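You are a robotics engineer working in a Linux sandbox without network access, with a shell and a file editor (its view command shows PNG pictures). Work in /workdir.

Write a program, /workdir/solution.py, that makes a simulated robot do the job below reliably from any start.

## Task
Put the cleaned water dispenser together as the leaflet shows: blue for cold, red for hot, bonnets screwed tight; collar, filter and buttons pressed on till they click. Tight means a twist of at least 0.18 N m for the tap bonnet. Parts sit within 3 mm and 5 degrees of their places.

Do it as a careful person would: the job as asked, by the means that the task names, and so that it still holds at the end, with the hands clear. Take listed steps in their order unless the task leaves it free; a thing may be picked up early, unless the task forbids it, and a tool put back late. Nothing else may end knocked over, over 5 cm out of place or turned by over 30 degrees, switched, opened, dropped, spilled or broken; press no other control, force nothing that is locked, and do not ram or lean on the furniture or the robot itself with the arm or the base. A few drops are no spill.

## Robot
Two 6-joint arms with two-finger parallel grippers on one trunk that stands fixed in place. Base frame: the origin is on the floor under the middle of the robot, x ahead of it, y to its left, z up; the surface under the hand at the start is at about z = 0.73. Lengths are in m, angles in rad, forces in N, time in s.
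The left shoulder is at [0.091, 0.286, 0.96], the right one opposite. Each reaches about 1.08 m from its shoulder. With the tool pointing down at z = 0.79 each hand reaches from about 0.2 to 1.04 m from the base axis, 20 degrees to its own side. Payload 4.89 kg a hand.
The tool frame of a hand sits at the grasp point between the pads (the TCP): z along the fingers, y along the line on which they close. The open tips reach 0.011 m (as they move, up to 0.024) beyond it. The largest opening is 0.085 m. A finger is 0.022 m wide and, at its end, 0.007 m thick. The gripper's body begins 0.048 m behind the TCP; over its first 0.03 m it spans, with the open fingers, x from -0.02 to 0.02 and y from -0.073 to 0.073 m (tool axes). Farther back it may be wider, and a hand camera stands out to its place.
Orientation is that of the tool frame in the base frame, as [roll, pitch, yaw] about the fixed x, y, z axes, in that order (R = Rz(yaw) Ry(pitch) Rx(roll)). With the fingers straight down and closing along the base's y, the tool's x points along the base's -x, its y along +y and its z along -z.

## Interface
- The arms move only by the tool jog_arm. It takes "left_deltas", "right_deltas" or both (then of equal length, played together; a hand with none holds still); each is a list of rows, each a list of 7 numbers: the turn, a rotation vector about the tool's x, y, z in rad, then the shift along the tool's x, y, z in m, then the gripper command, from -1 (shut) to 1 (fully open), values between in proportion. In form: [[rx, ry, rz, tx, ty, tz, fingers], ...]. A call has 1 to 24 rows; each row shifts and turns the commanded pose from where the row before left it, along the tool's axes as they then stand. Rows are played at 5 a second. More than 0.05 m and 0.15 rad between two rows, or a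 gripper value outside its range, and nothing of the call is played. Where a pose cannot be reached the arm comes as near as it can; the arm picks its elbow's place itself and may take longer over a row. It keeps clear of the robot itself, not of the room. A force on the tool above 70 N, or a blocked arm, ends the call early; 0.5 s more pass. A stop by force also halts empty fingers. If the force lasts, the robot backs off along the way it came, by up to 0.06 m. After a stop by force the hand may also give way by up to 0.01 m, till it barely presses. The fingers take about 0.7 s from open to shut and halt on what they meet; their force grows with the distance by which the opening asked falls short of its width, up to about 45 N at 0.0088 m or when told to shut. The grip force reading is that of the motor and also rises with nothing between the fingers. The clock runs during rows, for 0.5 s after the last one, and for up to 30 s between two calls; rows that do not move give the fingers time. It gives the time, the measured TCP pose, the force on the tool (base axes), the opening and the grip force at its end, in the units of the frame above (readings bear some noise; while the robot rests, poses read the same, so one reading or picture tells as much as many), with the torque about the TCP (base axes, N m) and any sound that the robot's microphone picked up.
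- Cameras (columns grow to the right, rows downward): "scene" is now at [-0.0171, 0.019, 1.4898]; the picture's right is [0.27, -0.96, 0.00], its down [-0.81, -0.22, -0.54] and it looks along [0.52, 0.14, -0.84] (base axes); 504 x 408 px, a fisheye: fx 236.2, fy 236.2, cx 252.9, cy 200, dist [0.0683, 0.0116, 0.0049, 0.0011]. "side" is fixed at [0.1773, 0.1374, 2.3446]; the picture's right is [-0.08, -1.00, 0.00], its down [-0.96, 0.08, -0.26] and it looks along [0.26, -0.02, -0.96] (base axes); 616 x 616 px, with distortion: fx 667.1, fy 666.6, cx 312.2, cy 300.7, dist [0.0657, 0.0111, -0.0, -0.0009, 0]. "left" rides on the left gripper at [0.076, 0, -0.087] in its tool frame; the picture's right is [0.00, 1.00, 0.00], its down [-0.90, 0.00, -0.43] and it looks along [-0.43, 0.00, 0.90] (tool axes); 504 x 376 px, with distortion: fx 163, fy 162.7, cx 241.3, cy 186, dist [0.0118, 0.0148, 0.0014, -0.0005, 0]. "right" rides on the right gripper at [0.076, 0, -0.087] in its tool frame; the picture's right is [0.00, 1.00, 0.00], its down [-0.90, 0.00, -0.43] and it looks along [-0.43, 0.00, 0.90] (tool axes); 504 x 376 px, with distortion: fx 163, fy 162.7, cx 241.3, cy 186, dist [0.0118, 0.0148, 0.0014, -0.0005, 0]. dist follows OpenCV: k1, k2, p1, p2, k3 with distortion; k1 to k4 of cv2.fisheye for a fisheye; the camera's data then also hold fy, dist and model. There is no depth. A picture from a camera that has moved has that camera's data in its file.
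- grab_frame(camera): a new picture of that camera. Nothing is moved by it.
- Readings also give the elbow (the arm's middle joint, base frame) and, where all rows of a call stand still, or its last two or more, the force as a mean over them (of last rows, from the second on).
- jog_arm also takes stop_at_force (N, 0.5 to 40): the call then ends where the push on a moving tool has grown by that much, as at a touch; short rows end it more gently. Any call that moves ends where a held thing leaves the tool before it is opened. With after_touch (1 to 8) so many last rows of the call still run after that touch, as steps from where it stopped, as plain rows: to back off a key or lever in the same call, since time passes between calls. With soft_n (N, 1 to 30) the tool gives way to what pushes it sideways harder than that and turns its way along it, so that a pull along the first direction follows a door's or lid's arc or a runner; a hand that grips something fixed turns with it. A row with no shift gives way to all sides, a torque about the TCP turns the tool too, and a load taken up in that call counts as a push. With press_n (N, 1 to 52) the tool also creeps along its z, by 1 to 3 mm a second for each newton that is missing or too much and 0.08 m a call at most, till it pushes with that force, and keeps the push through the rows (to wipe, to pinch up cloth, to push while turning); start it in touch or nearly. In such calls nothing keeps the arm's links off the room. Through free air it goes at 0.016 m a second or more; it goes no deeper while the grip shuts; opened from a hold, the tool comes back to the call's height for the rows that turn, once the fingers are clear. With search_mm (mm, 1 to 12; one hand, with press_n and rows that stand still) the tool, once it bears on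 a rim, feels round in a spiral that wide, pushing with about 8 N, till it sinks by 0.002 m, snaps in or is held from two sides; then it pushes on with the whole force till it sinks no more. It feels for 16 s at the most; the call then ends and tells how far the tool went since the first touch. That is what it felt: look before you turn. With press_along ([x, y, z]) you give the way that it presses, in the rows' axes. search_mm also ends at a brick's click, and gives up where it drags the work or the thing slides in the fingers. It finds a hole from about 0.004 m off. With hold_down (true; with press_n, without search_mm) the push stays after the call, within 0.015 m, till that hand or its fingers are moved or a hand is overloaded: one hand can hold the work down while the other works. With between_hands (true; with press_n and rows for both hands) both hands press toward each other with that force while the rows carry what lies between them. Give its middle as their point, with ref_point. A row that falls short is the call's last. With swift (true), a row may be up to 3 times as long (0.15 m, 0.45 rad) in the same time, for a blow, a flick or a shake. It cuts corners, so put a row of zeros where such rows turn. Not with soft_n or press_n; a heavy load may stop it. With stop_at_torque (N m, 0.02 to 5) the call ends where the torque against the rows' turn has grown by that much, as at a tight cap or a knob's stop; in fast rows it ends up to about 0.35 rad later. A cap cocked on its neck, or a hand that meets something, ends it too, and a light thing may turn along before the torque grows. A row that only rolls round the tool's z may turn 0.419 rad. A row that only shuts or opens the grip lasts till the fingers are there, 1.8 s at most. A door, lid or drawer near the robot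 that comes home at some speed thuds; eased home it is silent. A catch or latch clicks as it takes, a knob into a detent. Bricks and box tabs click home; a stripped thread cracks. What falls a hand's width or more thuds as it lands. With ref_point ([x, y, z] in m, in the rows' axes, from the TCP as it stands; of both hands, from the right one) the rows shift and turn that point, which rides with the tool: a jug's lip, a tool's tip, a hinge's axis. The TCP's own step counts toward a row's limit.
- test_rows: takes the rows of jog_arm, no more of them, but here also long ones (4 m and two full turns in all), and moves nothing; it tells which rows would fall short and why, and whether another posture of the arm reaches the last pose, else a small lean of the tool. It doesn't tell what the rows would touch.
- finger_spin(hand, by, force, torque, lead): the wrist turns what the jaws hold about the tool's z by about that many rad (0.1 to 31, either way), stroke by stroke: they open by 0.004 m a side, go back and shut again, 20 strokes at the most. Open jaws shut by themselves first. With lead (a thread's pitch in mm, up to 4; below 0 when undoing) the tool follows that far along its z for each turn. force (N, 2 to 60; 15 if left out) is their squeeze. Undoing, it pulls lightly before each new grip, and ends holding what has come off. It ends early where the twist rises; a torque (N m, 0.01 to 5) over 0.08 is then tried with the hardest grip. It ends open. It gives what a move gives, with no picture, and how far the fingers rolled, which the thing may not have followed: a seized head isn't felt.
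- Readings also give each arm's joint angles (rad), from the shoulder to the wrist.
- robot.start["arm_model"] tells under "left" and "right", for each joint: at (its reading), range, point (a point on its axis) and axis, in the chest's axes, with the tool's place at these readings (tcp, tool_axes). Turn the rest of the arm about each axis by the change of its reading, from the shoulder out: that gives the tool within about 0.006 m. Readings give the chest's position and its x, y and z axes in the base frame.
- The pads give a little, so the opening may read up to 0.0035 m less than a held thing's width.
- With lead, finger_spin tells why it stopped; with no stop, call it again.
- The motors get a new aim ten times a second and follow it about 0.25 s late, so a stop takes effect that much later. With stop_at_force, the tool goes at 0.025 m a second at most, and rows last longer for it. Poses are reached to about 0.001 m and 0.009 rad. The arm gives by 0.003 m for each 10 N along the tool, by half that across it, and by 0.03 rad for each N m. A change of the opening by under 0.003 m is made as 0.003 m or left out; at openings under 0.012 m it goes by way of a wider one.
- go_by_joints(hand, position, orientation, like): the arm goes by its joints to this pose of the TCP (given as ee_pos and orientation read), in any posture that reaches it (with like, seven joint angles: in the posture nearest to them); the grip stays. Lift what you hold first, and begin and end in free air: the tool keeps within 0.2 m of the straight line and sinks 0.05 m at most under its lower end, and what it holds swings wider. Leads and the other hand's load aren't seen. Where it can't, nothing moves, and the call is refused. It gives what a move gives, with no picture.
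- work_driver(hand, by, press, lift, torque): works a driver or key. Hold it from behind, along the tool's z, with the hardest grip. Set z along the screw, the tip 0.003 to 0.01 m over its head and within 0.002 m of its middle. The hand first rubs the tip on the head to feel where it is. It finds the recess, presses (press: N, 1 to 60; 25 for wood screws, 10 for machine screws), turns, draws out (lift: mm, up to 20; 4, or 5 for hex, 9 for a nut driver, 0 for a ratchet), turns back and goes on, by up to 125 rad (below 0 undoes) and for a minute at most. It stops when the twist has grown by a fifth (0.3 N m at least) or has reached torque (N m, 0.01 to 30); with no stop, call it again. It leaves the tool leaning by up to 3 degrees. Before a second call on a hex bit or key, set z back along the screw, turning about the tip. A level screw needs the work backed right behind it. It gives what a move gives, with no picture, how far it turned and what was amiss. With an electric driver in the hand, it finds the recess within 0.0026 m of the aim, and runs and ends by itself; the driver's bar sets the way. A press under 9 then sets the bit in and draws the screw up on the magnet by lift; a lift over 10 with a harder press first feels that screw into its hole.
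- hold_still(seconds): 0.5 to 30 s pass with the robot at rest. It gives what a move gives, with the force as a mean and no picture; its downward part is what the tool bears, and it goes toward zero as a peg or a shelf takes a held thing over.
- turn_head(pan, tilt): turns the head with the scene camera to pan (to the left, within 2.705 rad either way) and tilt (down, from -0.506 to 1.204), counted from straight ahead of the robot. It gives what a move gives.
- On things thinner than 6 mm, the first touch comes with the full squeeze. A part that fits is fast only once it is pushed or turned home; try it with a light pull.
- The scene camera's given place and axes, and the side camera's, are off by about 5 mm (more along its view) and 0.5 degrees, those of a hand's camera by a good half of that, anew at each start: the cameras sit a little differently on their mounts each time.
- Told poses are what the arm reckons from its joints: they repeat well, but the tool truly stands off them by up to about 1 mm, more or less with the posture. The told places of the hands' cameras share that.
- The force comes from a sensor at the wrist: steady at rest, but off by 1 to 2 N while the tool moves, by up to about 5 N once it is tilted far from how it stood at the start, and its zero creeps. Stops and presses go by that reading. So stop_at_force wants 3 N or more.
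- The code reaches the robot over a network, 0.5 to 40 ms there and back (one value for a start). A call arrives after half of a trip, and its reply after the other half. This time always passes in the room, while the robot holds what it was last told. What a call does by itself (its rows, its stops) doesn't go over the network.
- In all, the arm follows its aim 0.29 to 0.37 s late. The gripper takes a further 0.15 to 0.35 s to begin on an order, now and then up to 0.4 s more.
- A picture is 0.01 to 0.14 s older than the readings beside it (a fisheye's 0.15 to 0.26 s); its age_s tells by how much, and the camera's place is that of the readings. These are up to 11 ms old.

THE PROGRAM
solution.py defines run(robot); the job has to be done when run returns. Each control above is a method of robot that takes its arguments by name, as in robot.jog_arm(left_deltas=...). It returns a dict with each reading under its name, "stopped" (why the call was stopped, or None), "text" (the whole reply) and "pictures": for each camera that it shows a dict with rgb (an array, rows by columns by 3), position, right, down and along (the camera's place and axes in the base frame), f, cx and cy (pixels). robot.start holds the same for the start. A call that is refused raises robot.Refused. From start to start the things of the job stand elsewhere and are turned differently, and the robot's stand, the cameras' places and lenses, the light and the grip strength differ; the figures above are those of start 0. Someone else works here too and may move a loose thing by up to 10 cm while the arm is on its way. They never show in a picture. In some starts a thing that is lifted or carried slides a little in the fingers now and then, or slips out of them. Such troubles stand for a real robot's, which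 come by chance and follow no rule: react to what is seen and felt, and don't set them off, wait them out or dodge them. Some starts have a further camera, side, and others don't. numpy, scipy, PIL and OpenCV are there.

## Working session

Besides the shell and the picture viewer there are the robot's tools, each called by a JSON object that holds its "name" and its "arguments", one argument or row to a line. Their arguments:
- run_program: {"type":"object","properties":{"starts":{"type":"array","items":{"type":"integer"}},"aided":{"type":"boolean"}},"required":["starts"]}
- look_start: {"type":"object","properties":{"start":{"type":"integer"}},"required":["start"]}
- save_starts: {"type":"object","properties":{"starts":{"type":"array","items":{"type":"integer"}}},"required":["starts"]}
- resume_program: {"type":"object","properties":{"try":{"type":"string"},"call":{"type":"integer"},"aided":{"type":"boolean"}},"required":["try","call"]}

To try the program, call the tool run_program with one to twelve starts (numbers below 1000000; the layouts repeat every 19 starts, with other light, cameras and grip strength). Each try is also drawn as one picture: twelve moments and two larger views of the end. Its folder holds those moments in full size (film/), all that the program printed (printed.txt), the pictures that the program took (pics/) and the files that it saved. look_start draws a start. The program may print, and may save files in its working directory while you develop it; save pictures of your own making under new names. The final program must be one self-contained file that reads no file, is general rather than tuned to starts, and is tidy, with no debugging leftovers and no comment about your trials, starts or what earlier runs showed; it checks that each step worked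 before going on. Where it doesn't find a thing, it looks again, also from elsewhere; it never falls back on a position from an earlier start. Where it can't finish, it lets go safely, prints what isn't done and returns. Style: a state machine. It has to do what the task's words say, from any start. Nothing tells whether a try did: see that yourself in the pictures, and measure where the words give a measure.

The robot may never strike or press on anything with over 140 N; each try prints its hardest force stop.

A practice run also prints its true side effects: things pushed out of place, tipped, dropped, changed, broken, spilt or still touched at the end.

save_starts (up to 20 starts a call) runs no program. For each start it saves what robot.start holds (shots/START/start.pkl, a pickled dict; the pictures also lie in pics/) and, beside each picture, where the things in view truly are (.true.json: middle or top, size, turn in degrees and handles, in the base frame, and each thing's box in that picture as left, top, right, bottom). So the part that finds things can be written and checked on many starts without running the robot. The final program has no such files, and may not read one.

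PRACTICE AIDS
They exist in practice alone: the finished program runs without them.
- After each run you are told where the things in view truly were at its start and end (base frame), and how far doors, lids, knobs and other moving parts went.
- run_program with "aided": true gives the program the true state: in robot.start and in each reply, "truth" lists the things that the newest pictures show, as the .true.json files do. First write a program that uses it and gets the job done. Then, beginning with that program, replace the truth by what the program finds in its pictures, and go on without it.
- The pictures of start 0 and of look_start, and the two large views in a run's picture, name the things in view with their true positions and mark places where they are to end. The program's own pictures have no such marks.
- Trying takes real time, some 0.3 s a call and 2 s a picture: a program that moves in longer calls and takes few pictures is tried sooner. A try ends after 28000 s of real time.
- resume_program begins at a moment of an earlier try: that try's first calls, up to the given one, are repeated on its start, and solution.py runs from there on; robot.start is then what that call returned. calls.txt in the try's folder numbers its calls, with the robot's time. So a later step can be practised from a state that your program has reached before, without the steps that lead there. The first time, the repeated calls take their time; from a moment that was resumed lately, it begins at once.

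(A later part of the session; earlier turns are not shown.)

```bash
cd /workdir; cat src/e_motion.py src/f1_view.py
```

```text
# ------------------------------------------------------------------------------------------------
# Moving the hands
# ------------------------------------------------------------------------------------------------

class Link:
    """Calls the robot, and keeps its latest readings and the sounds that it has heard."""

    def __init__(self, robot):
        self.robot, self.reply, self.sounds = robot, robot.start, []

    def call(self, control, **arguments):
        try:
            self.reply = getattr(self.robot, control)(**arguments)
        except self.robot.Refused as refusal:
            raise Trouble(f"{control} was refused: {refusal}")
        self.sounds += [line for line in self.reply["text"].splitlines() if line.startswith("heard")]
        return self.reply


class Hand:
    """One arm with its gripper. Every move starts from the measured pose."""

    def __init__(self, link, side):
        self.link, self.side = link, side
        self.model = ArmModel(link.robot.start["arm_model"][side], link.robot.start["chest position"])
        self.fingers = 2 * min(self.width / FULL_OPENING, 1.0) - 1

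    def reading(self, name):
        return np.array(self.link.reply[f"{self.side}_{name}"], float)

    @property
    def width(self):
        return float(self.reading("gripper_width"))

    @property
    def frame(self):
        return Frame(self.reading("ee_pos"), Rotation.from_euler("xyz", self.reading("orientation")).as_matrix())

    @property
    def pose(self):
        frame = self.frame
        return self.model.unwound([*frame.origin, frame.yaw, np.arctan2(frame.axes[2, 0], -frame.axes[2, 2])])

    def picture(self):
        return self.link.robot.grab_frame(camera=self.side)["pictures"][self.side]

    def rows(self, frames):
        steps = (a.inverse() @ b for a, b in zip([self.frame] + frames, frames))
        return [[*Rotation.from_matrix(step.axes).as_rotvec().tolist(), *step.origin.tolist(), float(self.fingers)]
                for step in steps]

    def play(self, rows, **options):
        """Plays the rows; returns why they were stopped, or None."""
        for first in range(0, len(rows), 24):
            stopped = self.link.call("jog_arm", **{f"{self.side}_deltas": rows[first:first + 24]}, **options)["stopped"]
            if stopped and "left the tool" in stopped:
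                raise Slip("it slipped out of the fingers")
            if stopped:
                return stopped
        return None

    def still(self, count):
        return [[0.0] * 6 + [float(self.fingers)]] * count

    def trace(self, waypoints, stride):
        """Tool frames along straight lines through the waypoints, `stride` apart at most."""
        frames, last = [], self.pose
        for pose in waypoints:
            count = max(span(last, pose) / stride, np.abs(pose[3:] - last[3:]).sum() / 0.13)
            frames += [tool_frame(p) for p in chain(last, pose, int(count) + 2)[1:]]
            last = pose
        return frames

    def can_follow(self, waypoints):
        frames = self.trace(waypoints, 0.04)
        picked = [frames[k] for k in np.unique(np.linspace(0, len(frames) - 1, 24).round().astype(int))]
        try:
            return "short" not in self.link.robot.test_rows(**{f"{self.side}_deltas": self.rows(picked)})["text"]
        except self.link.robot.Refused:
            return False

    def move(self, waypoints, stride=0.025):
        """Goes through free air, and comes to rest."""
        stopped = self.play(self.rows(self.trace(waypoints, stride)) + self.still(2))
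        if stopped or span(self.pose, waypoints[-1]) > 0.012:
            raise Trouble(f"the {self.side} hand did not get there: {stopped or 'out of reach'}")

    def shift(self, offset, stride=0.01):
        frame, count = self.frame, int(length(offset) / stride) + 1
        return self.rows([Frame(frame.origin + np.multiply(offset, k / count), frame.axes) for k in range(1, count + 1)])

    def rise(self, height):
        stopped = height and self.play(self.shift(height * UP) + self.still(2))
        if stopped:
            raise Trouble(f"the {self.side} hand could not rise: {stopped}")

    def settle(self, pose, tolerance=0.0003):
        """Comes to the pose finely. The joints have play, so each try ends on the same way down."""
        radial = (pose[:3] - self.model.base) * (1, 1, 0)
        aside = np.r_[np.cross(UP, radial) * 0.002 / length(radial), 0, 0]
        for _ in range(5):
            self.move([raised(pose, 0.007) + aside, raised(pose, 0.004), raised(pose, 0.0015), pose], 0.006)
            if length(self.pose[:2] - pose[:2]) < tolerance:
                break

    def feel(self, offset, force=4.0, stride=0.003):
        """Moves by the offset unless it meets something on the way; tells whether it did."""
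        stopped = self.play(self.shift(offset, stride), stop_at_force=force)
        if stopped and "as was asked" not in stopped:
            raise Trouble(f"the {self.side} hand was stopped: {stopped}")
        return bool(stopped)

    def press(self, force, rows=None, **options):
        """Pushes straight down with this force."""
        return self.play(rows or self.still(5), press_n=force, press_along=(-self.frame.axes[2]).tolist(), **options)

    def open(self, width):
        self.fingers = 2 * width / FULL_OPENING - 1
        self.play(self.still(2))

    def shut(self):
        self.open(0.0)


# ------------------------------------------------------------------------------------------------
# Pictures
# ------------------------------------------------------------------------------------------------

WOOD = (0.17, 0.26, 4.85)  # about the logarithms of its red over green, its green over blue, and its red


def sample(image, pixels):
    """The image at these pixels (columns, rows), interpolated; zero outside."""
    flat = np.asarray(pixels, np.float32).reshape(-1, 2)
    padded = np.resize(flat, (len(flat) // 1024 + 1, 1024, 2))
    values = cv2.remap(image, padded, None, cv2.INTER_LINEAR).reshape(-1, *image.shape[2:])
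    return values[:len(flat)].reshape(pixels.shape[:-1] + image.shape[2:])


def paint_hull(image, pixels):
    hull = cv2.convexHull(np.round(np.clip(pixels, -4000, 4000) * 16).astype(np.int32))
    cv2.fillConvexPoly(image, hull, 1, cv2.LINE_8, 4)


class View:
    """A picture of a hand camera. `mount` corrects the camera's told place: a shift and a turn, in its axes."""

    def __init__(self, picture, tool, opening, mount):
        axes = np.array([picture["right"], picture["down"], picture["along"]]).T
        self.told = Frame(picture["position"], Rotation.from_matrix(axes).as_matrix())
        self.mount = mount
        self.focal = np.array([picture["f"], picture.get("fy", picture["f"])])
        self.centre = np.array([picture["cx"], picture["cy"]])
        self.distortion = np.r_[picture.get("dist", []), np.zeros(5)][:5]
        self.rgb = picture["rgb"].astype(np.float32)
        self.clear = self.unhidden(tool, opening)

    @property
    def camera(self):
        return self.told @ Frame(self.mount[:3], turn(self.mount[3:]))

    def project(self, points):
        """Pixels of the points; those that the lens cannot see come out far off the picture."""
        local = self.camera.inner(points)
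        depth = np.maximum(local[..., 2], np.hypot(local[..., 0], local[..., 1]) / 2.5 + 1e-9)
        x, y = local[..., 0] / depth, local[..., 1] / depth
        k1, k2, p1, p2, k3 = self.distortion
        r = x * x + y * y
        gain = 1 + r * (k1 + r * (k2 + r * k3))
        bent = np.stack([x * gain + 2 * p1 * x * y + p2 * (r + 2 * x * x),
                         y * gain + 2 * p2 * x * y + p1 * (r + 2 * y * y)], -1)
        return bent * self.focal + self.centre

    def on_level(self, pixels, z):
        """The points at height z that show at these pixels."""
        plain = cv2.undistortPoints(((pixels - self.centre) / self.focal)[:, None], np.eye(3), self.distortion)
        rays = np.c_[plain[:, 0], np.ones(len(pixels))] @ self.camera.axes.T
        return self.camera.origin + rays * (z - self.camera.origin[2]) / np.minimum(rays[:, 2:], -0.01)

    def shows(self, layer, points):
        return sample(self.layers[layer] * self.clear, self.project(points))

    def layers(self):
        """Images from 0 to 1: the brightness, and how surely each pixel is wood or has a part's colour."""
        soft = cv2.GaussianBlur(self.rgb, (0, 0), 0.7)
        red, green, blue = np.moveaxis(np.log(soft + 6), -1, 0)
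        tones = np.stack([red - green, green - blue, red], -1)
        brown = np.all(np.abs(tones - WOOD) < (0.09, 0.12, 1.0), -1) & (self.clear > 0)
        warm, yellow, light = np.moveaxis(tones - (np.median(tones[brown], 0) if brown.sum() > 2000 else WOOD), -1, 0)

        def ramp(values, start, end):
            return np.clip((values - start) / (end - start), 0, 1).astype(np.float32)

        cool = -(warm + yellow)
        layers = {"bright": soft[..., 2] / 255, "red": ramp(warm - 0.3 * yellow, 0.1, 0.6),
                  "green": ramp(yellow - warm, 0.15, 0.55) * ramp(yellow, -0.3, -0.15)}
        layers["blue"] = ramp(cool, 0.3, 0.95) * (1 - layers["green"])
        plain = 1 - np.maximum(layers["red"], layers["green"])
        layers["wood"] = plain * ramp(cool, 0.42, 0.1) * ramp(light, -0.95, -0.45)
        layers["grey"] = (1 - layers["wood"]) * plain * ramp(cool, 0.95, 0.7)
        layers["dark"] = layers["grey"] * ramp(light, -0.1, -0.35)
        return layers

    def unhidden(self, tool, opening):
        """1 where the picture shows something other than the hand itself."""
        hidden = np.zeros(self.rgb.shape[:2], np.uint8)
        ball = np.vstack([np.eye(3), -np.eye(3), (np.indices((2, 2, 2)).reshape(3, -1).T * 2 - 1) / np.sqrt(3)])
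        for *centre, radius, _ in hand_spheres(round(opening, 3))[:-11]:
            paint_hull(hidden, self.project(tool.outer(centre + ball * (radius + 0.002))))
        hidden = np.maximum.accumulate(hidden, axis=0)
        hidden[:2] = hidden[:, :2] = hidden[:, -2:] = 1
        return (1 - hidden).astype(np.float32)


# ------------------------------------------------------------------------------------------------
# Fitting shapes to pictures
# ------------------------------------------------------------------------------------------------

def outside(view, frame, solids, pixels):
    """About how many pixels each of these lies outside the outline of the solids; negative within."""
    distance = np.full(len(pixels), 1e3)
    for solid in solids:
        ring = cv2.convexHull(view.project(frame.outer(solid.corners)).astype(np.float32))[:, 0]
        normals = (np.roll(ring, -1, axis=0) - ring)[:, ::-1] * (1, -1)
        normals /= length(normals)[:, None] + 1e-9
        distance = np.minimum(distance, (pixels @ normals.T - np.sum(ring * normals, 1)).max(1))
    return distance


def outline(view, frame, solid, spacing=3.0):
    """Points (in the frame) along the solid's outline in the view, and the outward directions in the picture."""
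    pixels = view.project(frame.outer(solid.corners)).astype(np.float32)
    ring = cv2.convexHull(pixels, returnPoints=False).ravel()
    ring = np.r_[ring, ring[0]]
    sides = np.diff(pixels[ring], axis=0)
    run = np.r_[0, np.cumsum(length(sides))]
    at = np.linspace(0, run[-1], int(np.clip(run[-1] / spacing, 12, 160)), endpoint=False)
    side = np.minimum(np.searchsorted(run, at, side="right"), len(sides)) - 1
    points = np.stack([np.interp(at, run, values) for values in solid.corners[ring].T], -1)
    return points, sides[side, ::-1] * (1, -1) / (length(sides[side])[:, None] + 1e-9)


def find_edges(image, pixels, outward, reach):
    """How far outward from each pixel the image falls most steeply, and whether it clearly does."""
    steps = np.arange(-reach - 1, reach + 1.01, 0.5)
    profile = sample(image, pixels[:, None] + steps[:, None] * outward[:, None])
    fall, steps = profile[:, :-2] - profile[:, 2:], steps[1:-1]
    peak = (fall[:, 1:-1] >= fall[:, :-2]) & (fall[:, 1:-1] >= fall[:, 2:])
    best = (peak * fall[:, 1:-1] * np.exp(-0.5 * (steps[1:-1] / reach) ** 2)).argmax(1) + 1
    before, top, after = (fall[np.arange(len(fall)), best + k] for k in (-1, 0, 1))
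    offset = steps[best] + 0.25 * (before - after) / np.minimum(before - 2 * top + after, -1e-6)
    return offset, (top > 0.025) & (top >= np.maximum(before, after))


def fit_outlines(views, marks, place, spread, reaches, visible, bleed=1e-6):
    """Moves a thing till its outlines lie on the edges in the views.

    A mark is a solid, an image layer, and +1 or -1 as the layer is higher or lower inside. `place` gives the thing's
    frame for a vector of corrections, of which `spread` tells the likely sizes. All edges may lie about `bleed` pixels
    too far in or out. Returns the frame, the number of outline points in sight, and the share of them on an edge.
    """
    spread = np.r_[spread, bleed]
    x, expected, close = np.zeros(len(spread)), 0, 0
    for reach in reaches:
        frame, seen, expected = place(x), [], 0
        for view in views:
            for solid, layer, sign in marks:
                points, outward = outline(view, frame, solid)
                pixels = view.project(frame.outer(points))
                keep = np.minimum(*(sample(view.clear, pixels + k * outward) for k in (-reach - 1, reach + 1))) > 0.99
                keep[keep] = visible(view, frame, points[keep], solid)
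                if keep.any():
                    offset, found = find_edges(view.layers[layer], pixels[keep], sign * outward[keep], reach)
                    edge = pixels[keep] + sign * offset[:, None] * outward[keep]
                    seen.append((view, points[keep][found], edge[found], outward[keep][found]))
                    expected += keep.sum()
        groups = [(view, *(np.vstack(column) for column in zip(*(rest for v, *rest in seen if v is view))))
                  for view in dict.fromkeys(view for view, *_ in seen)]

        def misses(x):
            frame = place(x)
            return np.concatenate([np.sum((view.project(frame.outer(points)) - edge) * outward, 1) + x[-1]
                                   for view, points, edge, outward in groups] + [np.zeros(0)])

        for _ in range(3):
            miss = misses(x)
            slopes = np.stack([misses(x + step) - miss for step in np.diag(spread) / 100], -1) * 100
            weights = 1 / (1 + (miss / max(0.4, reach / 4)) ** 2)
            x = x - spread * np.linalg.solve((slopes.T * weights) @ slopes + np.eye(len(x)),
                                             (slopes.T * weights) @ miss + x / spread)
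        close = np.sum(np.abs(misses(x)) < 1.0)
    return place(x), expected, close / max(expected, 1)
```

```bash
cd /workdir; cat src/f2_sight.py
```

```text
# ------------------------------------------------------------------------------------------------
# Finding the things
# ------------------------------------------------------------------------------------------------

def disc(z, radius, x=0.0, y=0.0):
    return Solid(z, z, radius, x=x, y=y)


DISPENSER_MARKS = [(Solid(BODY.z1, BODY.z1, BODY.radius, BODY.dx, BODY.dy), "bright", 1),
                   (disc(BODY.z1, TANK.radius, TANK.x), "bright", -1), (LEDGE, "bright", 1),
                   *((disc(TAP_TOP, radius, TAP_X, y), "bright", sign)
                     for y in (COLD_Y, HOT_Y) for radius, sign in ((.0133, 1), (.0096, -1)))]
LEAST_SCORE = 0.2


class Sight:
    """Keeps the world up to date from pictures of the hand cameras."""

    def __init__(self, world):
        self.world = world
        self.mounts = {"left": np.zeros(6), "right": np.zeros(6)}

    def find_dispenser(self, views):
        """Looks for the white top with its dark tank, and then for the side that has the taps."""
        world, cell = self.world, 0.005
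        plane = np.moveaxis(np.mgrid[0.1:1.2:cell, -0.8:0.8:cell, 0:1], 0, -1)[:, :, 0] + (world.table + BODY.z1) * UP
        level = (sum(view.shows("bright", plane) for view in views)
                 / np.maximum(sum(sample(view.clear, view.project(plane)) for view in views), 0.1))
        patch = np.moveaxis(np.mgrid[-24:25, -24:25, 0:1], 0, -1).reshape(-1, 3) * cell + 0.2 * UP
        matches = []
        for yaw in np.arange(30) * PI / 60:
            local = patch @ turn_z(yaw)
            top = (BODY.distance(local) < 0) & (TANK.distance(local) > 0)
            fit = cv2.matchTemplate(level, top.reshape(49, 49).astype(np.float32), cv2.TM_CCOEFF)
            row, column = np.unravel_index(fit.argmax(), fit.shape)
            matches.append((fit.max(), *plane[row + 24, column + 24, :2], yaw))
        _, x, y, yaw = max(matches)
        middles = [(solid.x, solid.y, (solid.z0 + solid.z1) / 2) for solid in FITTINGS]
        world.dispenser = min((Frame.level(x, y, world.table, yaw + quarter * PI / 2) for quarter in range(4)),
                              key=lambda frame: sum(view.shows("wood", frame.outer(middles)).sum() for view in views))

    def in_sight(self, view, frame, points, _):
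        return self.world.in_line_of_sight(view.camera.origin, frame.outer(points))

    def calibrate(self, views):
        """Fits the dispenser's place together with the way that the cameras sit on the hands."""
        start = self.world.dispenser

        def place(x):
            self.mounts["left"][:], self.mounts["right"][:] = x[3:9], x[9:15]
            return start @ Frame.level(x[0], x[1], 0, x[2])

        spread = np.r_[0.01, 0.01, 0.05, np.tile((0.003, 0.003, 0.004, 0.005, 0.005, 0.005), 2)] / 3
        self.world.dispenser, _, share = fit_outlines(views, DISPENSER_MARKS, place, spread,
                                                      (10, 7, 5, 3, 2, 1.5, 1.5), self.in_sight)
        return share > 0.5

    def follow_dispenser(self, views, held=None):
        """Corrects the dispenser's place by a little; tells whether it is still there."""
        start = self.world.dispenser

        def in_sight(view, frame, points, solid):
            seen = self.in_sight(view, frame, points, solid)
            return seen if held is None else seen & (outside(view, held.frame, held.kind.solids, view.project(frame.outer(points))) > 4)

        frame, expected, share = fit_outlines(views, DISPENSER_MARKS, lambda x: start @ Frame.level(x[0], x[1], 0, x[2]),
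                                              np.array([0.0003, 0.0003, 0.001]), (4, 2, 1.5), in_sight)
        DEBUG("dispenser", start.inner(frame.origin) * 1e3, round(np.degrees(wrap(frame.yaw - start.yaw)), 2), expected, round(share, 2))
        if expected >= 40 and share > 0.4:
            self.world.dispenser = frame
        return expected < 40 or share > 0.25

    def beside_dispenser(self, view):
        """1 where the picture shows neither the hand nor the dispenser."""
        if "beside" not in view.layers:
            hidden = np.zeros(view.clear.shape, np.uint8)
            for solid in (BODY, *FITTINGS):
                corners = self.world.dispenser.outer(solid.corners)
                paint_hull(hidden, view.project(np.linspace(corners[:32], corners[32:], 4).reshape(-1, 3)))
            view.layers["beside"] = view.clear * (1 - cv2.dilate(hidden, np.ones((3, 3))))
        return view.layers["beside"]

    def contrast(self, views, part):
        """How much more of its colour there is within the part's outline than round it, and the weight of the views."""
        total = weights = 0.0
        for view in views:
            corners = view.project(part.frame.outer(np.vstack([solid.corners for solid in part.kind.solids])))
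            pixels = np.linspace(corners.min(0) - 5, corners.max(0) + 5, 36)
            pixels = np.stack(np.meshgrid(*pixels.T), -1).reshape(-1, 2)
            clear = sample(self.beside_dispenser(view), pixels) > 0.99
            if clear.mean() < 0.2:
                continue
            distance = outside(view, part.frame, part.kind.solids, pixels)
            inner, ring = clear & (distance < 0), clear & (distance > 1) & (distance < 4)
            if inner.any() and ring.any():
                colour = sample(view.layers[part.colour], pixels)
                weight = sample(view.layers["wood"], pixels[ring]).mean() ** 4 * (inner.sum() / np.sum(distance < 0)) ** 2
                weight *= (0.5 / length(view.camera.origin - part.middle)) ** 2
                total, weights = total + weight * (colour[inner].mean() - colour[ring].mean()), weights + weight
        return total / (weights + 0.05), weights

    def fit_part(self, views, part, reaches):
        """The part, shifted and turned on the table till its outline fits the views."""
        def place(x):
            return Frame.level(*(part.middle + (x[0], x[1], 0)), x[2]) @ Frame(part.frame.origin - part.middle, part.frame.axes)

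        def in_sight(view, frame, points, solid):
            pixels = view.project(frame.outer(points))
            others = [other for other in part.kind.solids if other is not solid]
            in_own_shadow = (part.colour == "dark") & (frame.outer(points)[:, 2] < self.world.table + 0.001)
            return (outside(view, frame, others, pixels) > 1) & (sample(self.beside_dispenser(view), pixels) > 0.99) & ~in_own_shadow

        marks = [(solid, part.colour, 1) for solid in part.kind.solids]
        spread = np.array([0.005, 0.005, 0.3 if part.has_heading else 1e-6])
        frame, _, share = fit_outlines(views, marks, place, spread, reaches, in_sight, bleed=0.5)
        part = Part(part.kind, part.colour, frame)
        part.score = share * self.contrast(views, part)[0]
        return part

    def follow(self, view, part, doubt=False):
        """Corrects the part's place, and if in `doubt` the way that it rests; tells whether it is still about there."""
        found = self.fit_part([view], part, (8, 4, 2, 2))
        for pixels in self.spots(view, part.colour) if doubt else ():
            if length(pixels - view.project(part.middle)).min() < 8:
                for guess in self.guesses(view, part.kind, part.colour, pixels):
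                    rival = self.fit_part([view], guess, (4, 3, 2, 2))
                    DEBUG("rival", round(np.degrees(rival.frame.tilt)), round(rival.score, 2), round(found.score, 2)) if rival.score > found.score - 0.05 and abs(np.sin(rival.frame.tilt) - np.sin(found.frame.tilt)) > .1 else None
                    if rival.score > found.score + 0.1:
                        found, part.foot_known = rival, False
        DEBUG("follow", part.kind.name, (found.middle - part.middle) * 1e3, round(found.score, 2), part=found)
        if found.score > LEAST_SCORE:
            part.frame = found.frame
        return found.score > LEAST_SCORE

    def socket_depth(self, view, part, z):
        """How much darker the end face at the height z is within the socket's rim than round it."""
        angle = np.arange(12) * PI / 6
        rings = np.multiply.outer(part.kind.socket + np.array([-0.0022, 0.0022]), np.c_[np.cos(angle), np.sin(angle), 0 * angle])
        shifts = np.moveaxis(np.mgrid[-2:3, -2:3, 0:1], 0, -1).reshape(-1, 1, 1, 3) * 0.0006
        light = np.log(sample(view.rgb, view.project(part.frame.outer(rings + shifts + z * UP))).sum(-1) + 20)
        return (light[:, 1] - light[:, 0]).mean(1).max()

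    def find_foot(self, view, part):
        """Where an end of the part faces the camera, tells by the socket whether that is its foot."""
        eye = view.camera.origin - part.middle
        facing = eye @ part.frame.axes[:, 2] / length(eye)
        if part.kind.socket and abs(facing) > 0.5 and not (part.foot_known and part.has_heading):
            depth = self.socket_depth(view, part, part.kind.height * (facing > 0))
            DEBUG("socket", round(facing, 2), round(depth, 2))
            if (depth > 0.2) == (facing > 0):
                part.swap_ends()
            part.foot_known = True

    def seated(self, view, step):
        """Whether the view shows the step's part on its seat; None if it does not show enough of that place."""
        world, kind = self.world, step.kind
        seat = world.seat(step)
        if kind.oblong:
            solid = kind.solids[0]
            mark = (solid, "bright", -1) if kind is PAN else (replace(solid, z0=solid.z1), "bright", 1)
            frame, expected, share = fit_outlines([view], [mark], lambda x: seat @ Frame.level(x[0], x[1], 0, x[2]),
                                                  np.array([0.001, 0.001, 0.01]), (3, 2, 1.5), self.in_sight, bleed=0.3)
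            DEBUG("seated", seat.inner(frame.origin) * 1e3, expected, round(share, 2))
            return share > 0.7 and length(frame.origin - seat.origin) < 0.003 if expected >= 40 else None
        points = np.vstack([seat.outer((solid.corners[32::2] + (0, 0, solid.z1) * np.array(0.4)) / 1.4) for solid in kind.solids])
        points = points[world.in_line_of_sight(view.camera.origin, points) & (sample(view.clear, view.project(points)) > 0.99)]
        DEBUG("seated", len(points), round(float(view.shows(step.colour, points).mean()), 2) if len(points) else None)
        return np.quantile(view.shows(step.colour, points), 0.8) > 0.25 if len(points) >= 4 else None

    def gone(self, view, part):
        """Whether the view shows bare wood where the part should be."""
        core = part.frame.outer([(0, 0, (solid.z0 + solid.z1) / 2) for solid in part.kind.solids])
        ring = view.project(core)[:, None] + 2.0 * np.array([(0, 0), (1, 0), (-1, 0), (0, 1), (0, -1)])
        near = length(view.camera.origin - part.middle) < 0.4
        return near and sample(view.layers["wood"] * view.clear, ring).min() > 0.9

    def spots(self, view, colour):
        """The pixels of each patch of this colour that has wood round it."""
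        beside = self.beside_dispenser(view)
        labels, _ = ndimage.label(view.layers[colour] * beside > 0.4)
        for label, box in enumerate(ndimage.find_objects(labels), 1):
            box = tuple(slice(max(side.start - 4, 0), side.stop + 4) for side in box)
            if np.sum(labels[box] == label) >= 8:
                spot = ndimage.binary_fill_holes(labels[box] == label)
                ring = np.abs(ndimage.distance_transform_edt(~spot) - 2.75) < 1.25
                if np.sum((view.layers["wood"][box] * beside[box])[ring]) > 0.4 * ring.sum():
                    yield np.argwhere(spot)[::spot.sum() // 400 + 1, ::-1] + (box[1].start, box[0].start)

    def guesses(self, view, kind, colour, pixels):
        """Parts of this kind, upright or fallen over, that might account for a patch of colour."""
        table = self.world.table
        for tilt in np.radians([0, *kind.tilts]):
            middle = Part(kind, colour, kind.resting(0, 0, table, 0, tilt)).middle
            points = view.on_level(pixels, middle[2])[:, :2]
            sizes, ways = np.linalg.eigh(np.cov(points.T))
            if 0.6 < 4 * np.sqrt(sizes[1]) / max(2 * kind.radius, kind.height) < 2.2:
                yaw = np.arctan2(ways[1, 1], ways[0, 1]) + PI / 2 * kind.oblong
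                spins = np.arange(1 if tilt == 0 else 4 if len(kind.solids) == 1 else 8) * PI / 4
                parts = [Part(kind, colour, kind.resting(*points.mean(0), table, yaw + spin, tilt)) for spin in spins]
                for part in parts:
                    part.score = self.contrast([view], part)[0]
                yield max(parts, key=lambda part: part.score)

    def find_parts(self, views):
        """Finds all the parts that are not yet fitted."""
        world = self.world
        wanted = [(step.kind, step.colour) for step in STEPS[len(world.fitted):]]
        guesses = [part for view in views for colour in {colour for _, colour in wanted} for pixels in self.spots(view, colour)
                   for kind in {kind for kind, its in wanted if its == colour} for part in self.guesses(view, kind, colour, pixels)]
        tried, found = [], []
        for part in sorted(guesses, key=lambda part: -part.score):
            alike = [other for other in tried + found if (other.kind, other.colour) == (part.kind, part.colour)
                     and length(other.middle - part.middle) < 0.008 and other.frame.axes[:, 2] @ part.frame.axes[:, 2] > 0.8]
            if part.score > 0.3 and not alike:
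                best = sorted(views, key=lambda view: -self.contrast([view], part)[1])[:6]
                tried.append(part)
                found.append(self.fit_part(best, part, (4, 3, 2)))
        world.loose = []
        for part in sorted(found, key=lambda part: -part.score * (1.25 if part.frame.tilt < 0.1 else 1.0)):
            apart = world.from_things(part_spheres(part.kind, part.frame)[:, :3], horizon=0.01).min() > 0.002
            if part.score > LEAST_SCORE and apart and (part.kind, part.colour) in wanted:
                wanted.remove((part.kind, part.colour))
                world.loose.append(part)

    def find_clutter(self, views):
        """Space through which wood is seen is empty. What remains, and stands on the table, is clutter."""
        world, clutter = self.world, self.world.clutter
        taken = clutter.low.copy()
        for view in views:
            wood = cv2.erode(view.layers["wood"] * view.clear, np.ones((3, 3)))
            taken[taken] = sample(wood, view.project(clutter.cells[taken])) < 0.7
        labels, _ = ndimage.label(ndimage.binary_opening(~taken[..., 0], iterations=2))
        if not labels.any():
            raise Trouble("the table is not in sight")
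        bare = labels == np.bincount(labels[labels > 0]).argmax()
        tabletop = np.zeros(labels.shape, np.uint8)
        paint_hull(tabletop, cv2.boxPoints(cv2.minAreaRect(np.argwhere(bare)[:, ::-1].astype(np.float32))))
        taken[taken] = world.from_things(clutter.cells[taken], horizon=0.02) > 0.012
        feet = taken[..., 0] & ndimage.binary_erosion(tabletop, iterations=2)
        feet[feet] = world.from_things(clutter.cells[..., 2, :][feet], horizon=0.02) > 0.012
        labels, count = ndimage.label(ndimage.binary_opening(feet, np.ones((2, 2))))
        stands = np.zeros(labels.shape, np.uint8)
        for label in range(1, count + 1):
            paint_hull(stands, np.argwhere(labels == label)[:, ::-1])
        taken &= ndimage.binary_dilation(stands, iterations=2)[..., None]
        solid = np.logical_and.accumulate(taken, axis=2)
        floating = taken & ~solid
        solid[floating] = self.hides_wood(views, clutter.cells[floating], ndimage.binary_erosion(bare, iterations=2)) >= 2
        clutter.fill(ndimage.binary_dilation(solid, np.ones((3, 3, 3)), iterations=3, mask=taken), tabletop)
        across = clutter.cells[..., 0, 1][tabletop > 0]
        world.sides = (min(across.min(), -0.6), max(across.max(), 0.6))

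    def hides_wood(self, views, points, bare):
        """For each of the points, in how many of the views it lies in front of the bare table."""
        world, count = self.world, np.zeros(len(points), int)
        for view in views:
            eye = view.camera.origin
            ground = eye + (points - eye) * (eye[2] - world.table) / np.maximum(eye[2] - points[:, 2:], 1e-3)
            cells = (ground - world.clutter.corner)[:, 1::-1] / Clutter.CELL
            count += sample(bare.astype(np.float32), cells) * sample(self.beside_dispenser(view), view.project(points)) > 0.99
        return count

    def unseen(self, views):
        """Points of the largest patch of the table that the dispenser has hidden from all the views."""
        clutter = self.world.clutter
        hidden = clutter.field[..., 0] < 0
        for view in views:
            points = clutter.cells[..., 0, :][hidden]
            hidden[hidden] = (sample(self.beside_dispenser(view), view.project(points)) < 0.99)
        labels, _ = ndimage.label(hidden)
        return clutter.cells[..., 0, :][hidden & (labels == np.bincount(labels[hidden], minlength=1).argmax())]
```

```bash
cd /workdir; cat src/g_job.py
```

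```text
# ------------------------------------------------------------------------------------------------
# The job
# ------------------------------------------------------------------------------------------------

PARKING = {"left": np.array([0.40, 0.40, 1.22, 0, 0]), "right": np.array([0.40, -0.40, 1.22, 0, 0])}
TABLE = 0.73
LEAD = 0.0015 / (2 * PI)
TIGHT = 0.33
MOST_TROUBLES = 8
MOST_CARRIES = 16
MOST_STROKES = 80
# The sides from which a pan or a grille is pushed in turn till it sits, and how far beyond its seat.
NUDGES = (((1, 0, 0), 0.001), ((0, 1, 0), 0.0), ((0, -1, 0), 0.0), ((1, 0, 0), 0.004), ((0, 1, 0), 0.003), ((0, -1, 0), 0.003))


def survey_poses(side, attempt):
    """Poses from which a hand's camera sees its half of the table; other ones for each attempt."""
    out = 1 if side == "left" else -1
    back, inner, outer = ((0, .13, .40), (.04, .17, .34), (.02, .12, .43))[attempt % 3]
    tour = ((.36, outer, 0, -.15), (.60, outer, 0, 0), (.85, outer, -2.6, 0), (.80, inner, -2.6, 0), (.60, inner, 0, 0), (.36, inner, 0, -.15))
    return [np.array([x - back, out * y, TABLE + 0.39, out * yaw, lean]) for x, y, yaw, lean in tour]


class Assembly:
    """The state machine. A state is a method that does its work and returns the next state.

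    survey -> calibrate -> search -> choose -> approach -> inspect -> grasp -> carry -> align -> insert
           -> rest, press or screw -> check -> advance -> choose ... -> finish
    The pan goes align -> lodge -> check. Pan and grille go check -> nudge -> check till they sit.
    A part that must change hands, or be stood up, goes carry -> set_down -> choose.
    Any trouble leads to recover, and from there to survey, or at last to give_up.
    """

    def __init__(self, robot):
        self.link = Link(robot)
        self.hands = {side: Hand(self.link, side) for side in PARKING}
        self.world = World(TABLE, Clutter(TABLE))
        self.planner = Planner(self.world, {side: hand.model for side, hand in self.hands.items()}, PARKING)
        self.sight = Sight(self.world)
        self.hand, self.views, self.calibrated = self.hands["left"], [], False
        self.part = self.plan = self.route = self.held = None
        self.troubles = self.carries = self.nudged = self.quiet = 0

    def run(self):
        state = self.survey
        while state:
            try:
                DEBUG("state", state.__name__, job=self)
                state = state()
            except Trouble as trouble:
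                print(f"{self.step.label}: {trouble}")
                self.held = None if isinstance(trouble, Slip) else self.held
                self.troubles += 1
                state = self.recover if self.troubles <= MOST_TROUBLES else self.give_up

    @property
    def step(self):
        return STEPS[min(len(self.world.fitted), len(STEPS) - 1)]

    @property
    def carried(self):
        """The held part, where it is now."""
        return Part(self.part.kind, self.part.colour, self.hand.frame @ self.held)

    # Getting about and looking

    def way(self, hand, goal):
        load = part_spheres(self.part.kind, self.held) if self.held and hand is self.hand else None
        self.planner.resting = {side: other.pose for side, other in self.hands.items()}
        way = self.planner.route(hand.side, hand.pose, goal, hand.width, load, self.part if load is not None else None)
        self.planner.resting = dict(PARKING)
        DEBUG("no route", hand.side, hand.pose, goal, job=self) if not way else None
        return way if way and hand.can_follow(way) else None

    def go(self, hand, goal):
        """Takes the hand to the goal if there is a free way, and tells whether there was."""
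        way = self.way(hand, goal)
        if way:
            hand.move(way)
        return bool(way)

    def travel(self, hand, goal):
        if not self.go(hand, goal):
            raise Trouble(f"no free way for the {hand.side} hand")

    def take_turn(self, side):
        """Parks the other hand, so that this one has room."""
        for hand in self.hands.values():
            if hand.side != side and span(hand.pose, PARKING[hand.side]) > 0.02:
                self.hand = hand
                self.travel(hand, PARKING[hand.side])
        self.hand = self.hands.get(side, self.hand)

    def look(self):
        hand = self.hand
        return View(hand.picture(), hand.frame, hand.width, self.sight.mounts[hand.side])

    def look_from(self, viewpoints):
        """A list with the view from the first of the viewpoints that can be reached."""
        for side, pose in viewpoints[:5]:
            self.take_turn(side)
            if self.go(self.hand, pose):
                return [self.look()]
        return []

    # States that find out how things stand

    def survey(self):
        world, sight = self.world, self.sight
        self.views = [view for side in sorted(self.hands, key=lambda side: side != self.hand.side)
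                      for pose in survey_poses(side, self.troubles) for view in self.look_from([(side, pose)])]
        if not (self.calibrated and sight.follow_dispenser(self.views)):
            sight.find_dispenser(self.views)
            if not sight.calibrate(self.views):
                raise Trouble("the dispenser is not in sight")
        sight.find_clutter(self.views)
        return self.search if self.calibrated else self.calibrate

    def calibrate(self):
        """Each camera looks at the dispenser from three sides, which tells how it sits on its hand."""
        marks = self.world.dispenser.outer([(TAP_X, y, TAP_TOP + .005) for y in (COLD_Y, HOT_Y)]
                                           + [(x, y, BODY.z1 + .005) for x in (-.07, .09) for y in (-.09, .09)])
        for side in sorted(self.hands, key=lambda side: side != self.hand.side):
            for yaw in (-2.0, 0.0, 2.0):
                self.views += self.look_from(self.planner.viewpoints(marks, [side], yaw + np.array([-0.4, 0, 0.4])))
        self.calibrated = self.sight.calibrate(self.views)
        if not self.calibrated:
            raise Trouble("the pictures of the dispenser do not agree")
        return self.search

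    def search(self):
        """Looks into what the dispenser has hidden so far, and finds the parts."""
        world, sight = self.world, self.sight
        for _ in range(3):
            hidden = sight.unseen(self.views)
            if len(hidden) >= 4:
                self.views += self.look_from(self.planner.viewpoints(hidden, self.hands))
        sight.find_parts(self.views)
        sight.find_clutter(self.views)
        return self.choose

    # States that take a part and carry it

    def choose(self):
        step = self.step
        parts = [part for part in self.world.loose if part.kind is step.kind and part.colour == step.colour]
        if not parts:
            raise Trouble("the part is not in sight")
        self.carries += 1
        if self.carries > MOST_CARRIES:
            return self.give_up
        for self.plan, self.part in itertools.islice(self.planner.carries(step, parts), 30):
            plan, hover = self.plan, raised(self.plan.pick, HOVER)
            load = part_spheres(step.kind, tool_frame(plan.pick).inverse() @ self.part.frame)
            self.route = self.planner.route(plan.side, hover, self.destination(), plan.grasp.width, load, self.part)
            if self.route:
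                self.take_turn(plan.side)
                if self.go(self.hand, hover):
                    return self.inspect
        raise Trouble("no way to take the part")

    def destination(self):
        return raised(self.plan.place, 0.02 + (0 if self.plan.spot else standoff(self.step)))

    def inspect(self):
        """Looks at the part from above: it must still be where, and the way up, that the plan has it."""
        part, pick = self.part, self.plan.pick
        self.hand.open(taking_width(self.plan.grasp))
        planned, view = part.frame, self.look()
        if not self.sight.follow(view, part, doubt=True):
            raise Trouble("the part is no longer where it was")
        if any(self.sight.gone(view, other) for other in self.world.loose):
            raise Trouble("another part has been moved")
        self.sight.find_foot(view, part)
        moved = part.frame @ planned.inverse()
        if moved.tilt > 0.1 or span(pick, following(pick, moved)) > 0.015:
            return self.choose
        self.plan = self.plan._replace(pick=following(pick, moved))
        return self.grasp

    def grasp(self):
        """Looks at the part again from close by, shuts the fingers on it and lifts it."""
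        hand, part, pick = self.hand, self.part, self.plan.pick
        hand.move([raised(pick, 0.02)], 0.012)
        hand.settle(raised(pick, 0.008))
        planned = part.frame
        if not self.sight.follow(self.look(), part) or length(part.frame.origin - planned.origin) > 0.008:
            raise Trouble("the part is no longer where it was")
        pick = following(pick, part.frame @ planned.inverse())
        if hand.feel(pick[:3] - hand.pose[:3]):
            raise Trouble("the fingers met something")
        hand.shut()
        self.check_grip()
        self.held = hand.frame.inverse() @ part.frame
        self.held.origin[1] = (tool_frame(pick).inverse() @ part.frame).origin[1]
        DEBUG("held", job=self)
        hand.rise(HOVER)
        return self.carry

    def check_grip(self):
        if abs(self.hand.width - self.plan.grasp.width) > 0.002:
            raise (Slip if self.hand.width < 0.001 else Trouble)(f"the fingers are {self.hand.width * 1000:.1f} mm apart")

    def carry(self):
        if self.hand.can_follow(self.route):
            self.hand.move(self.route)
        else:
            self.travel(self.hand, self.destination())
        return self.set_down if self.plan.spot else self.align

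    def set_down(self):
        hand, part, spot = self.hand, self.part, self.plan.spot
        hand.feel((spot.origin[2] - 0.003 - self.carried.frame.origin[2]) * UP)
        part.frame = part.kind.resting(*self.carried.middle[:2], self.world.table,
                                       self.carried.frame.yaw if part.kind.oblong else spot.yaw, spot.tilt)
        hand.open(leaving_width(self.plan.grasp) + 0.006)
        self.held = None
        if spot.tilt:
            hand.play(hand.shift(-0.04 * hand.frame.axes[:, 2]))
        hand.rise(HOVER)
        return self.choose

    # States that fit the part

    def let_go(self, height):
        self.hand.open(leaving_width(self.plan.grasp))
        self.held, self.part.frame = None, self.world.seat(self.step)
        self.hand.rise(height)

    def align(self):
        step = self.step
        if not self.sight.follow_dispenser([self.look()], self.carried):
            raise Trouble("the dispenser is no longer where it was")
        place = self.world.release(step)
        pose = self.plan.place.copy()
        pose[3] += wrap(2 * (place.yaw - (tool_frame(pose) @ self.held).yaw)) / 2 * step.kind.oblong
        pose[:3] = place.origin + standoff(step) * UP - tool_axes(pose) @ self.held.origin
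        self.hand.settle(pose)
        self.check_grip()
        self.quiet, self.nudged = len(self.link.sounds), 0
        DEBUG("aligned", job=self)
        return self.lodge if step.kind is PAN else self.insert

    def height_left(self):
        return self.carried.frame.origin[2] - self.world.release(self.step).origin[2]

    def insert(self):
        hand, step = self.hand, self.step
        beyond = 0.0 if step.kind in (SPRING, GRILLE) else 0.002
        hand.feel(-(self.height_left() + beyond) * UP, stride=0.002)
        DEBUG("down", round(self.height_left() * 1e3, 1), hand.reading("force"))
        if self.height_left() > 0.002:
            hand.press(8, search_mm=3)
            hand.feel(-(self.height_left() + beyond) * UP, stride=0.002)
            DEBUG("searched", round(self.height_left() * 1e3, 1), hand.reading("force"))
        if self.height_left() > 0.002:
            raise Trouble(f"it stops {self.height_left() * 1000:.0f} mm too high")
        self.check_grip()
        return getattr(self, step.fastening)

    def rest(self):
        self.let_go(0.02 if self.step.kind.oblong else standoff(self.step))
        return self.nudge if self.step.kind is GRILLE else self.check

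    def press(self):
        hand, step = self.hand, self.step
        self.let_go(0.0)
        if not self.snapped():
            touch = pressing_pose(self.world.release(step).origin + step.kind.height * UP, *hand.pose[3:])
            hand.rise(touch[2] + 0.012 - hand.pose[2])
            hand.shut()
            hand.settle(raised(touch, 0.005), 0.0006)
            hand.feel(-0.009 * UP, stride=0.002)
            for force in (15, 25, 35, 44, 52):
                hand.press(force)
                if self.snapped():
                    DEBUG("snap at", force)
                    break
            else:
                raise Trouble("it does not click")
        hand.rise(0.03)
        return self.check

    def snapped(self):
        return any("snap" in sound or "click" in sound for sound in self.link.sounds[self.quiet:])

    def screw(self):
        """Turns the bonnet down stroke by stroke, and goes on in small steps once it resists."""
        hand, grasp = self.hand, self.plan.grasp
        axis, start = self.carried.frame.origin, hand.pose[3]
        self.held, self.part.frame = None, self.world.seat(self.step)
        stroke = self.planner.stroke_room(hand.side, self.step, start, grasp, self.part, LEAST_GAP / 2)[0] * YAWS[1]
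        turned, resists, idle = 0.0, False, self.twist(axis)
        for _ in range(min(MOST_STROKES, int(10 * PI / stroke)) if stroke else 0):
            angles = np.linspace(0, stroke, int(stroke / (0.07 if resists else 0.1)) + 2)[1:]
            poses = raised(holding_poses(axis, start - angles, grasp), -LEAD * (turned + angles))
            rows = hand.rows([tool_frame(pose) for pose in poses])
            if resists:
                for row in rows:
                    hand.play([row] + hand.still(1))
                    if self.twist(axis) - idle > TIGHT:
                        break
                resists = self.twist(axis) - idle > 0.1
            elif turned < PI:
                resists = hand.press(4, rows + hand.still(1), stop_at_torque=0.15)
            else:
                resists = hand.play(rows + hand.still(1), stop_at_torque=0.15)
            twist, push, end = self.twist(axis), hand.reading("force"), hand.pose[3]
            turned += start - end
            hand.open(leaving_width(grasp))
            idle = self.twist(axis)
            if twist - idle > 0.8 * TIGHT:
                DEBUG("tight", round(twist - idle, 2), "after", round(turned, 1), "stroke", round(stroke, 1))
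                if turned < 4 * PI:
                    raise Trouble("the bonnet jams before it is down")
                hand.rise(0.04)
                return self.check
            axis[:2] += 0.00008 * (push - hand.reading("force"))[:2]
            hand.move(list(raised(holding_poses(axis, np.linspace(end, start, 6), grasp), -LEAD * turned)))
            hand.shut()
        raise Trouble("the bonnet does not get tight")

    def twist(self, axis):
        """The torque on the tool about the upright line through `axis`."""
        hand = self.hand
        return (hand.reading("wrist_torque") + np.cross(hand.frame.origin - axis, hand.reading("force")))[2]

    def lodge(self):
        """The pan has a millimetre of room between its rails, so its near end dips in first and feels for the rail."""
        hand, step, place = self.hand, self.step, self.world.release(self.step)
        outward = place.axes[:, 1] * np.sign(place.inner(hand.frame.origin)[1])
        end = hand.frame.inner(self.carried.frame.origin + 0.075 * outward + 0.006 * UP)
        hand.move([leaned(hand.pose, PAN_DIP, hand.frame.outer(end)) - np.r_[0.005 * outward, 0, 0]], 0.004)
        hand.feel((self.world.table + step.meet - hand.frame.outer(end)[2]) * UP, stride=0.002)
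        DEBUG("dipped", self.world.dispenser.inner(hand.frame.outer(end)) * 1e3, hand.reading("force"))
        if not hand.feel(0.012 * outward, stride=0.001):
            raise Trouble("it does not find the rail")
        DEBUG("rail", self.world.dispenser.inner(hand.frame.outer(end)) * 1e3, hand.reading("force"))
        hand.move([leaned(hand.pose, -PAN_DIP, hand.frame.outer(end)) - np.r_[0.0007 * outward, 0, 0]], 0.003)
        hand.feel((0.001 - self.height_left()) * UP, force=8, stride=0.002)
        DEBUG("down", round(self.height_left() * 1e3, 1), self.world.dispenser.inner(hand.frame.outer(end)) * 1e3, hand.reading("force"))
        if self.height_left() > 0.007:
            raise Trouble("it does not go down between the rails")
        hand.feel(-(step.short[0] + 0.002) * place.axes[:, 0], stride=0.001)
        DEBUG("slid", self.world.dispenser.inner(self.carried.frame.origin) * 1e3, hand.reading("force"))
        self.let_go(0.03)
        return self.check

    def nudge(self):
        """Pushes pan or grille toward its seat with shut fingers, just above the rim behind which it has to drop."""
        step, seat, plate = self.step, self.world.seat(self.step), self.step.kind.solids[0]
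        way, beyond = NUDGES[self.nudged]
        self.nudged += 1
        outward, run_up = seat.axes @ way, np.dot(way, step.short) + 0.008
        edge = np.abs(way) @ (plate.dx, plate.dy, 0) + plate.radius
        contact = seat.origin + (edge + run_up) * outward + (step.meet + 0.002 - step.seat[2]) * UP
        for side, pose in self.planner.nudges(contact, outward, run_up + beyond, self.part)[:4]:
            self.take_turn(side)
            self.hand.shut()
            if self.go(self.hand, raised(pose, 0.02)):
                self.hand.move([pose], 0.006)
                met = self.hand.feel(-(run_up + beyond) * outward, stride=0.001)
                DEBUG("nudged", way, side, met)
                self.hand.play(self.hand.shift(0.01 * outward))
                self.hand.rise(0.02)
                break
        return self.check

    def check(self):
        """Looks whether the part sits on its seat, from elsewhere if need be."""
        step, seat = self.step, self.world.seat(self.step)
        DEBUG("done", job=self)
        if not step.kind.oblong and self.sight.seated(self.look(), step):
            return self.advance
        facing = seat.axes @ ((0.5, 0, 0.87) if step.kind.oblong else UP)
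        viewpoints = self.planner.viewpoints(seat.outer(step.kind.solids[0 if step.kind.oblong else -1].corners[32:]),
                                             self.hands, facing=facing)
        for first in (0, 3):
            for view in self.look_from(viewpoints[first:]):
                self.sight.follow_dispenser([view])
                if self.sight.seated(view, step):
                    return self.advance
        if step.kind.oblong and self.nudged < len(NUDGES):
            return self.nudge
        raise Trouble("it is not seen on its seat")

    def advance(self):
        self.world.loose.remove(self.part)
        self.world.fitted.append(self.step)
        self.troubles = self.carries = 0
        return self.choose if len(self.world.fitted) < len(STEPS) else self.finish

    def finish(self):
        self.take_turn(None)
        print("The dispenser is put together.")

    # States after trouble

    def recover(self):
        """Gets clear, puts back on the table what is still in the hand, and looks at everything afresh."""
        hand = self.hand
        if not self.held and hand.fingers == -1 and hand.width > 0.001:
            hand.open(min(hand.width + 0.012, FULL_OPENING))
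        if hand.pose[2] < self.world.table + 0.3:
            hand.feel(0.03 * UP, force=8)
        if self.held:
            tilt = round(np.degrees(self.part.frame.tilt))
            for self.plan in self.planner.moves(self.part, [self.plan[:4]], tilt):
                if self.go(hand, self.destination()):
                    self.set_down()
                    break
        if self.held or not self.go(hand, PARKING[hand.side]):
            hand.feel(-0.02 * hand.frame.axes[:, 2], force=8)
            raise Trouble(f"the {hand.side} hand is hemmed in")
        return self.survey

    def give_up(self):
        """Lowers what is held till it rests on something, lets go, and parks the hands if they can get away."""
        try:
            if self.held:
                self.hand.feel((self.world.table - self.carried.frame.origin[2]) * UP)
                self.let_go(0.0)
            self.take_turn(None)
        except Trouble as trouble:
            print(trouble)
        print("Not done:", ", ".join(step.label for step in STEPS[len(self.world.fitted):]))


def run(robot):
    Assembly(robot).run()
```

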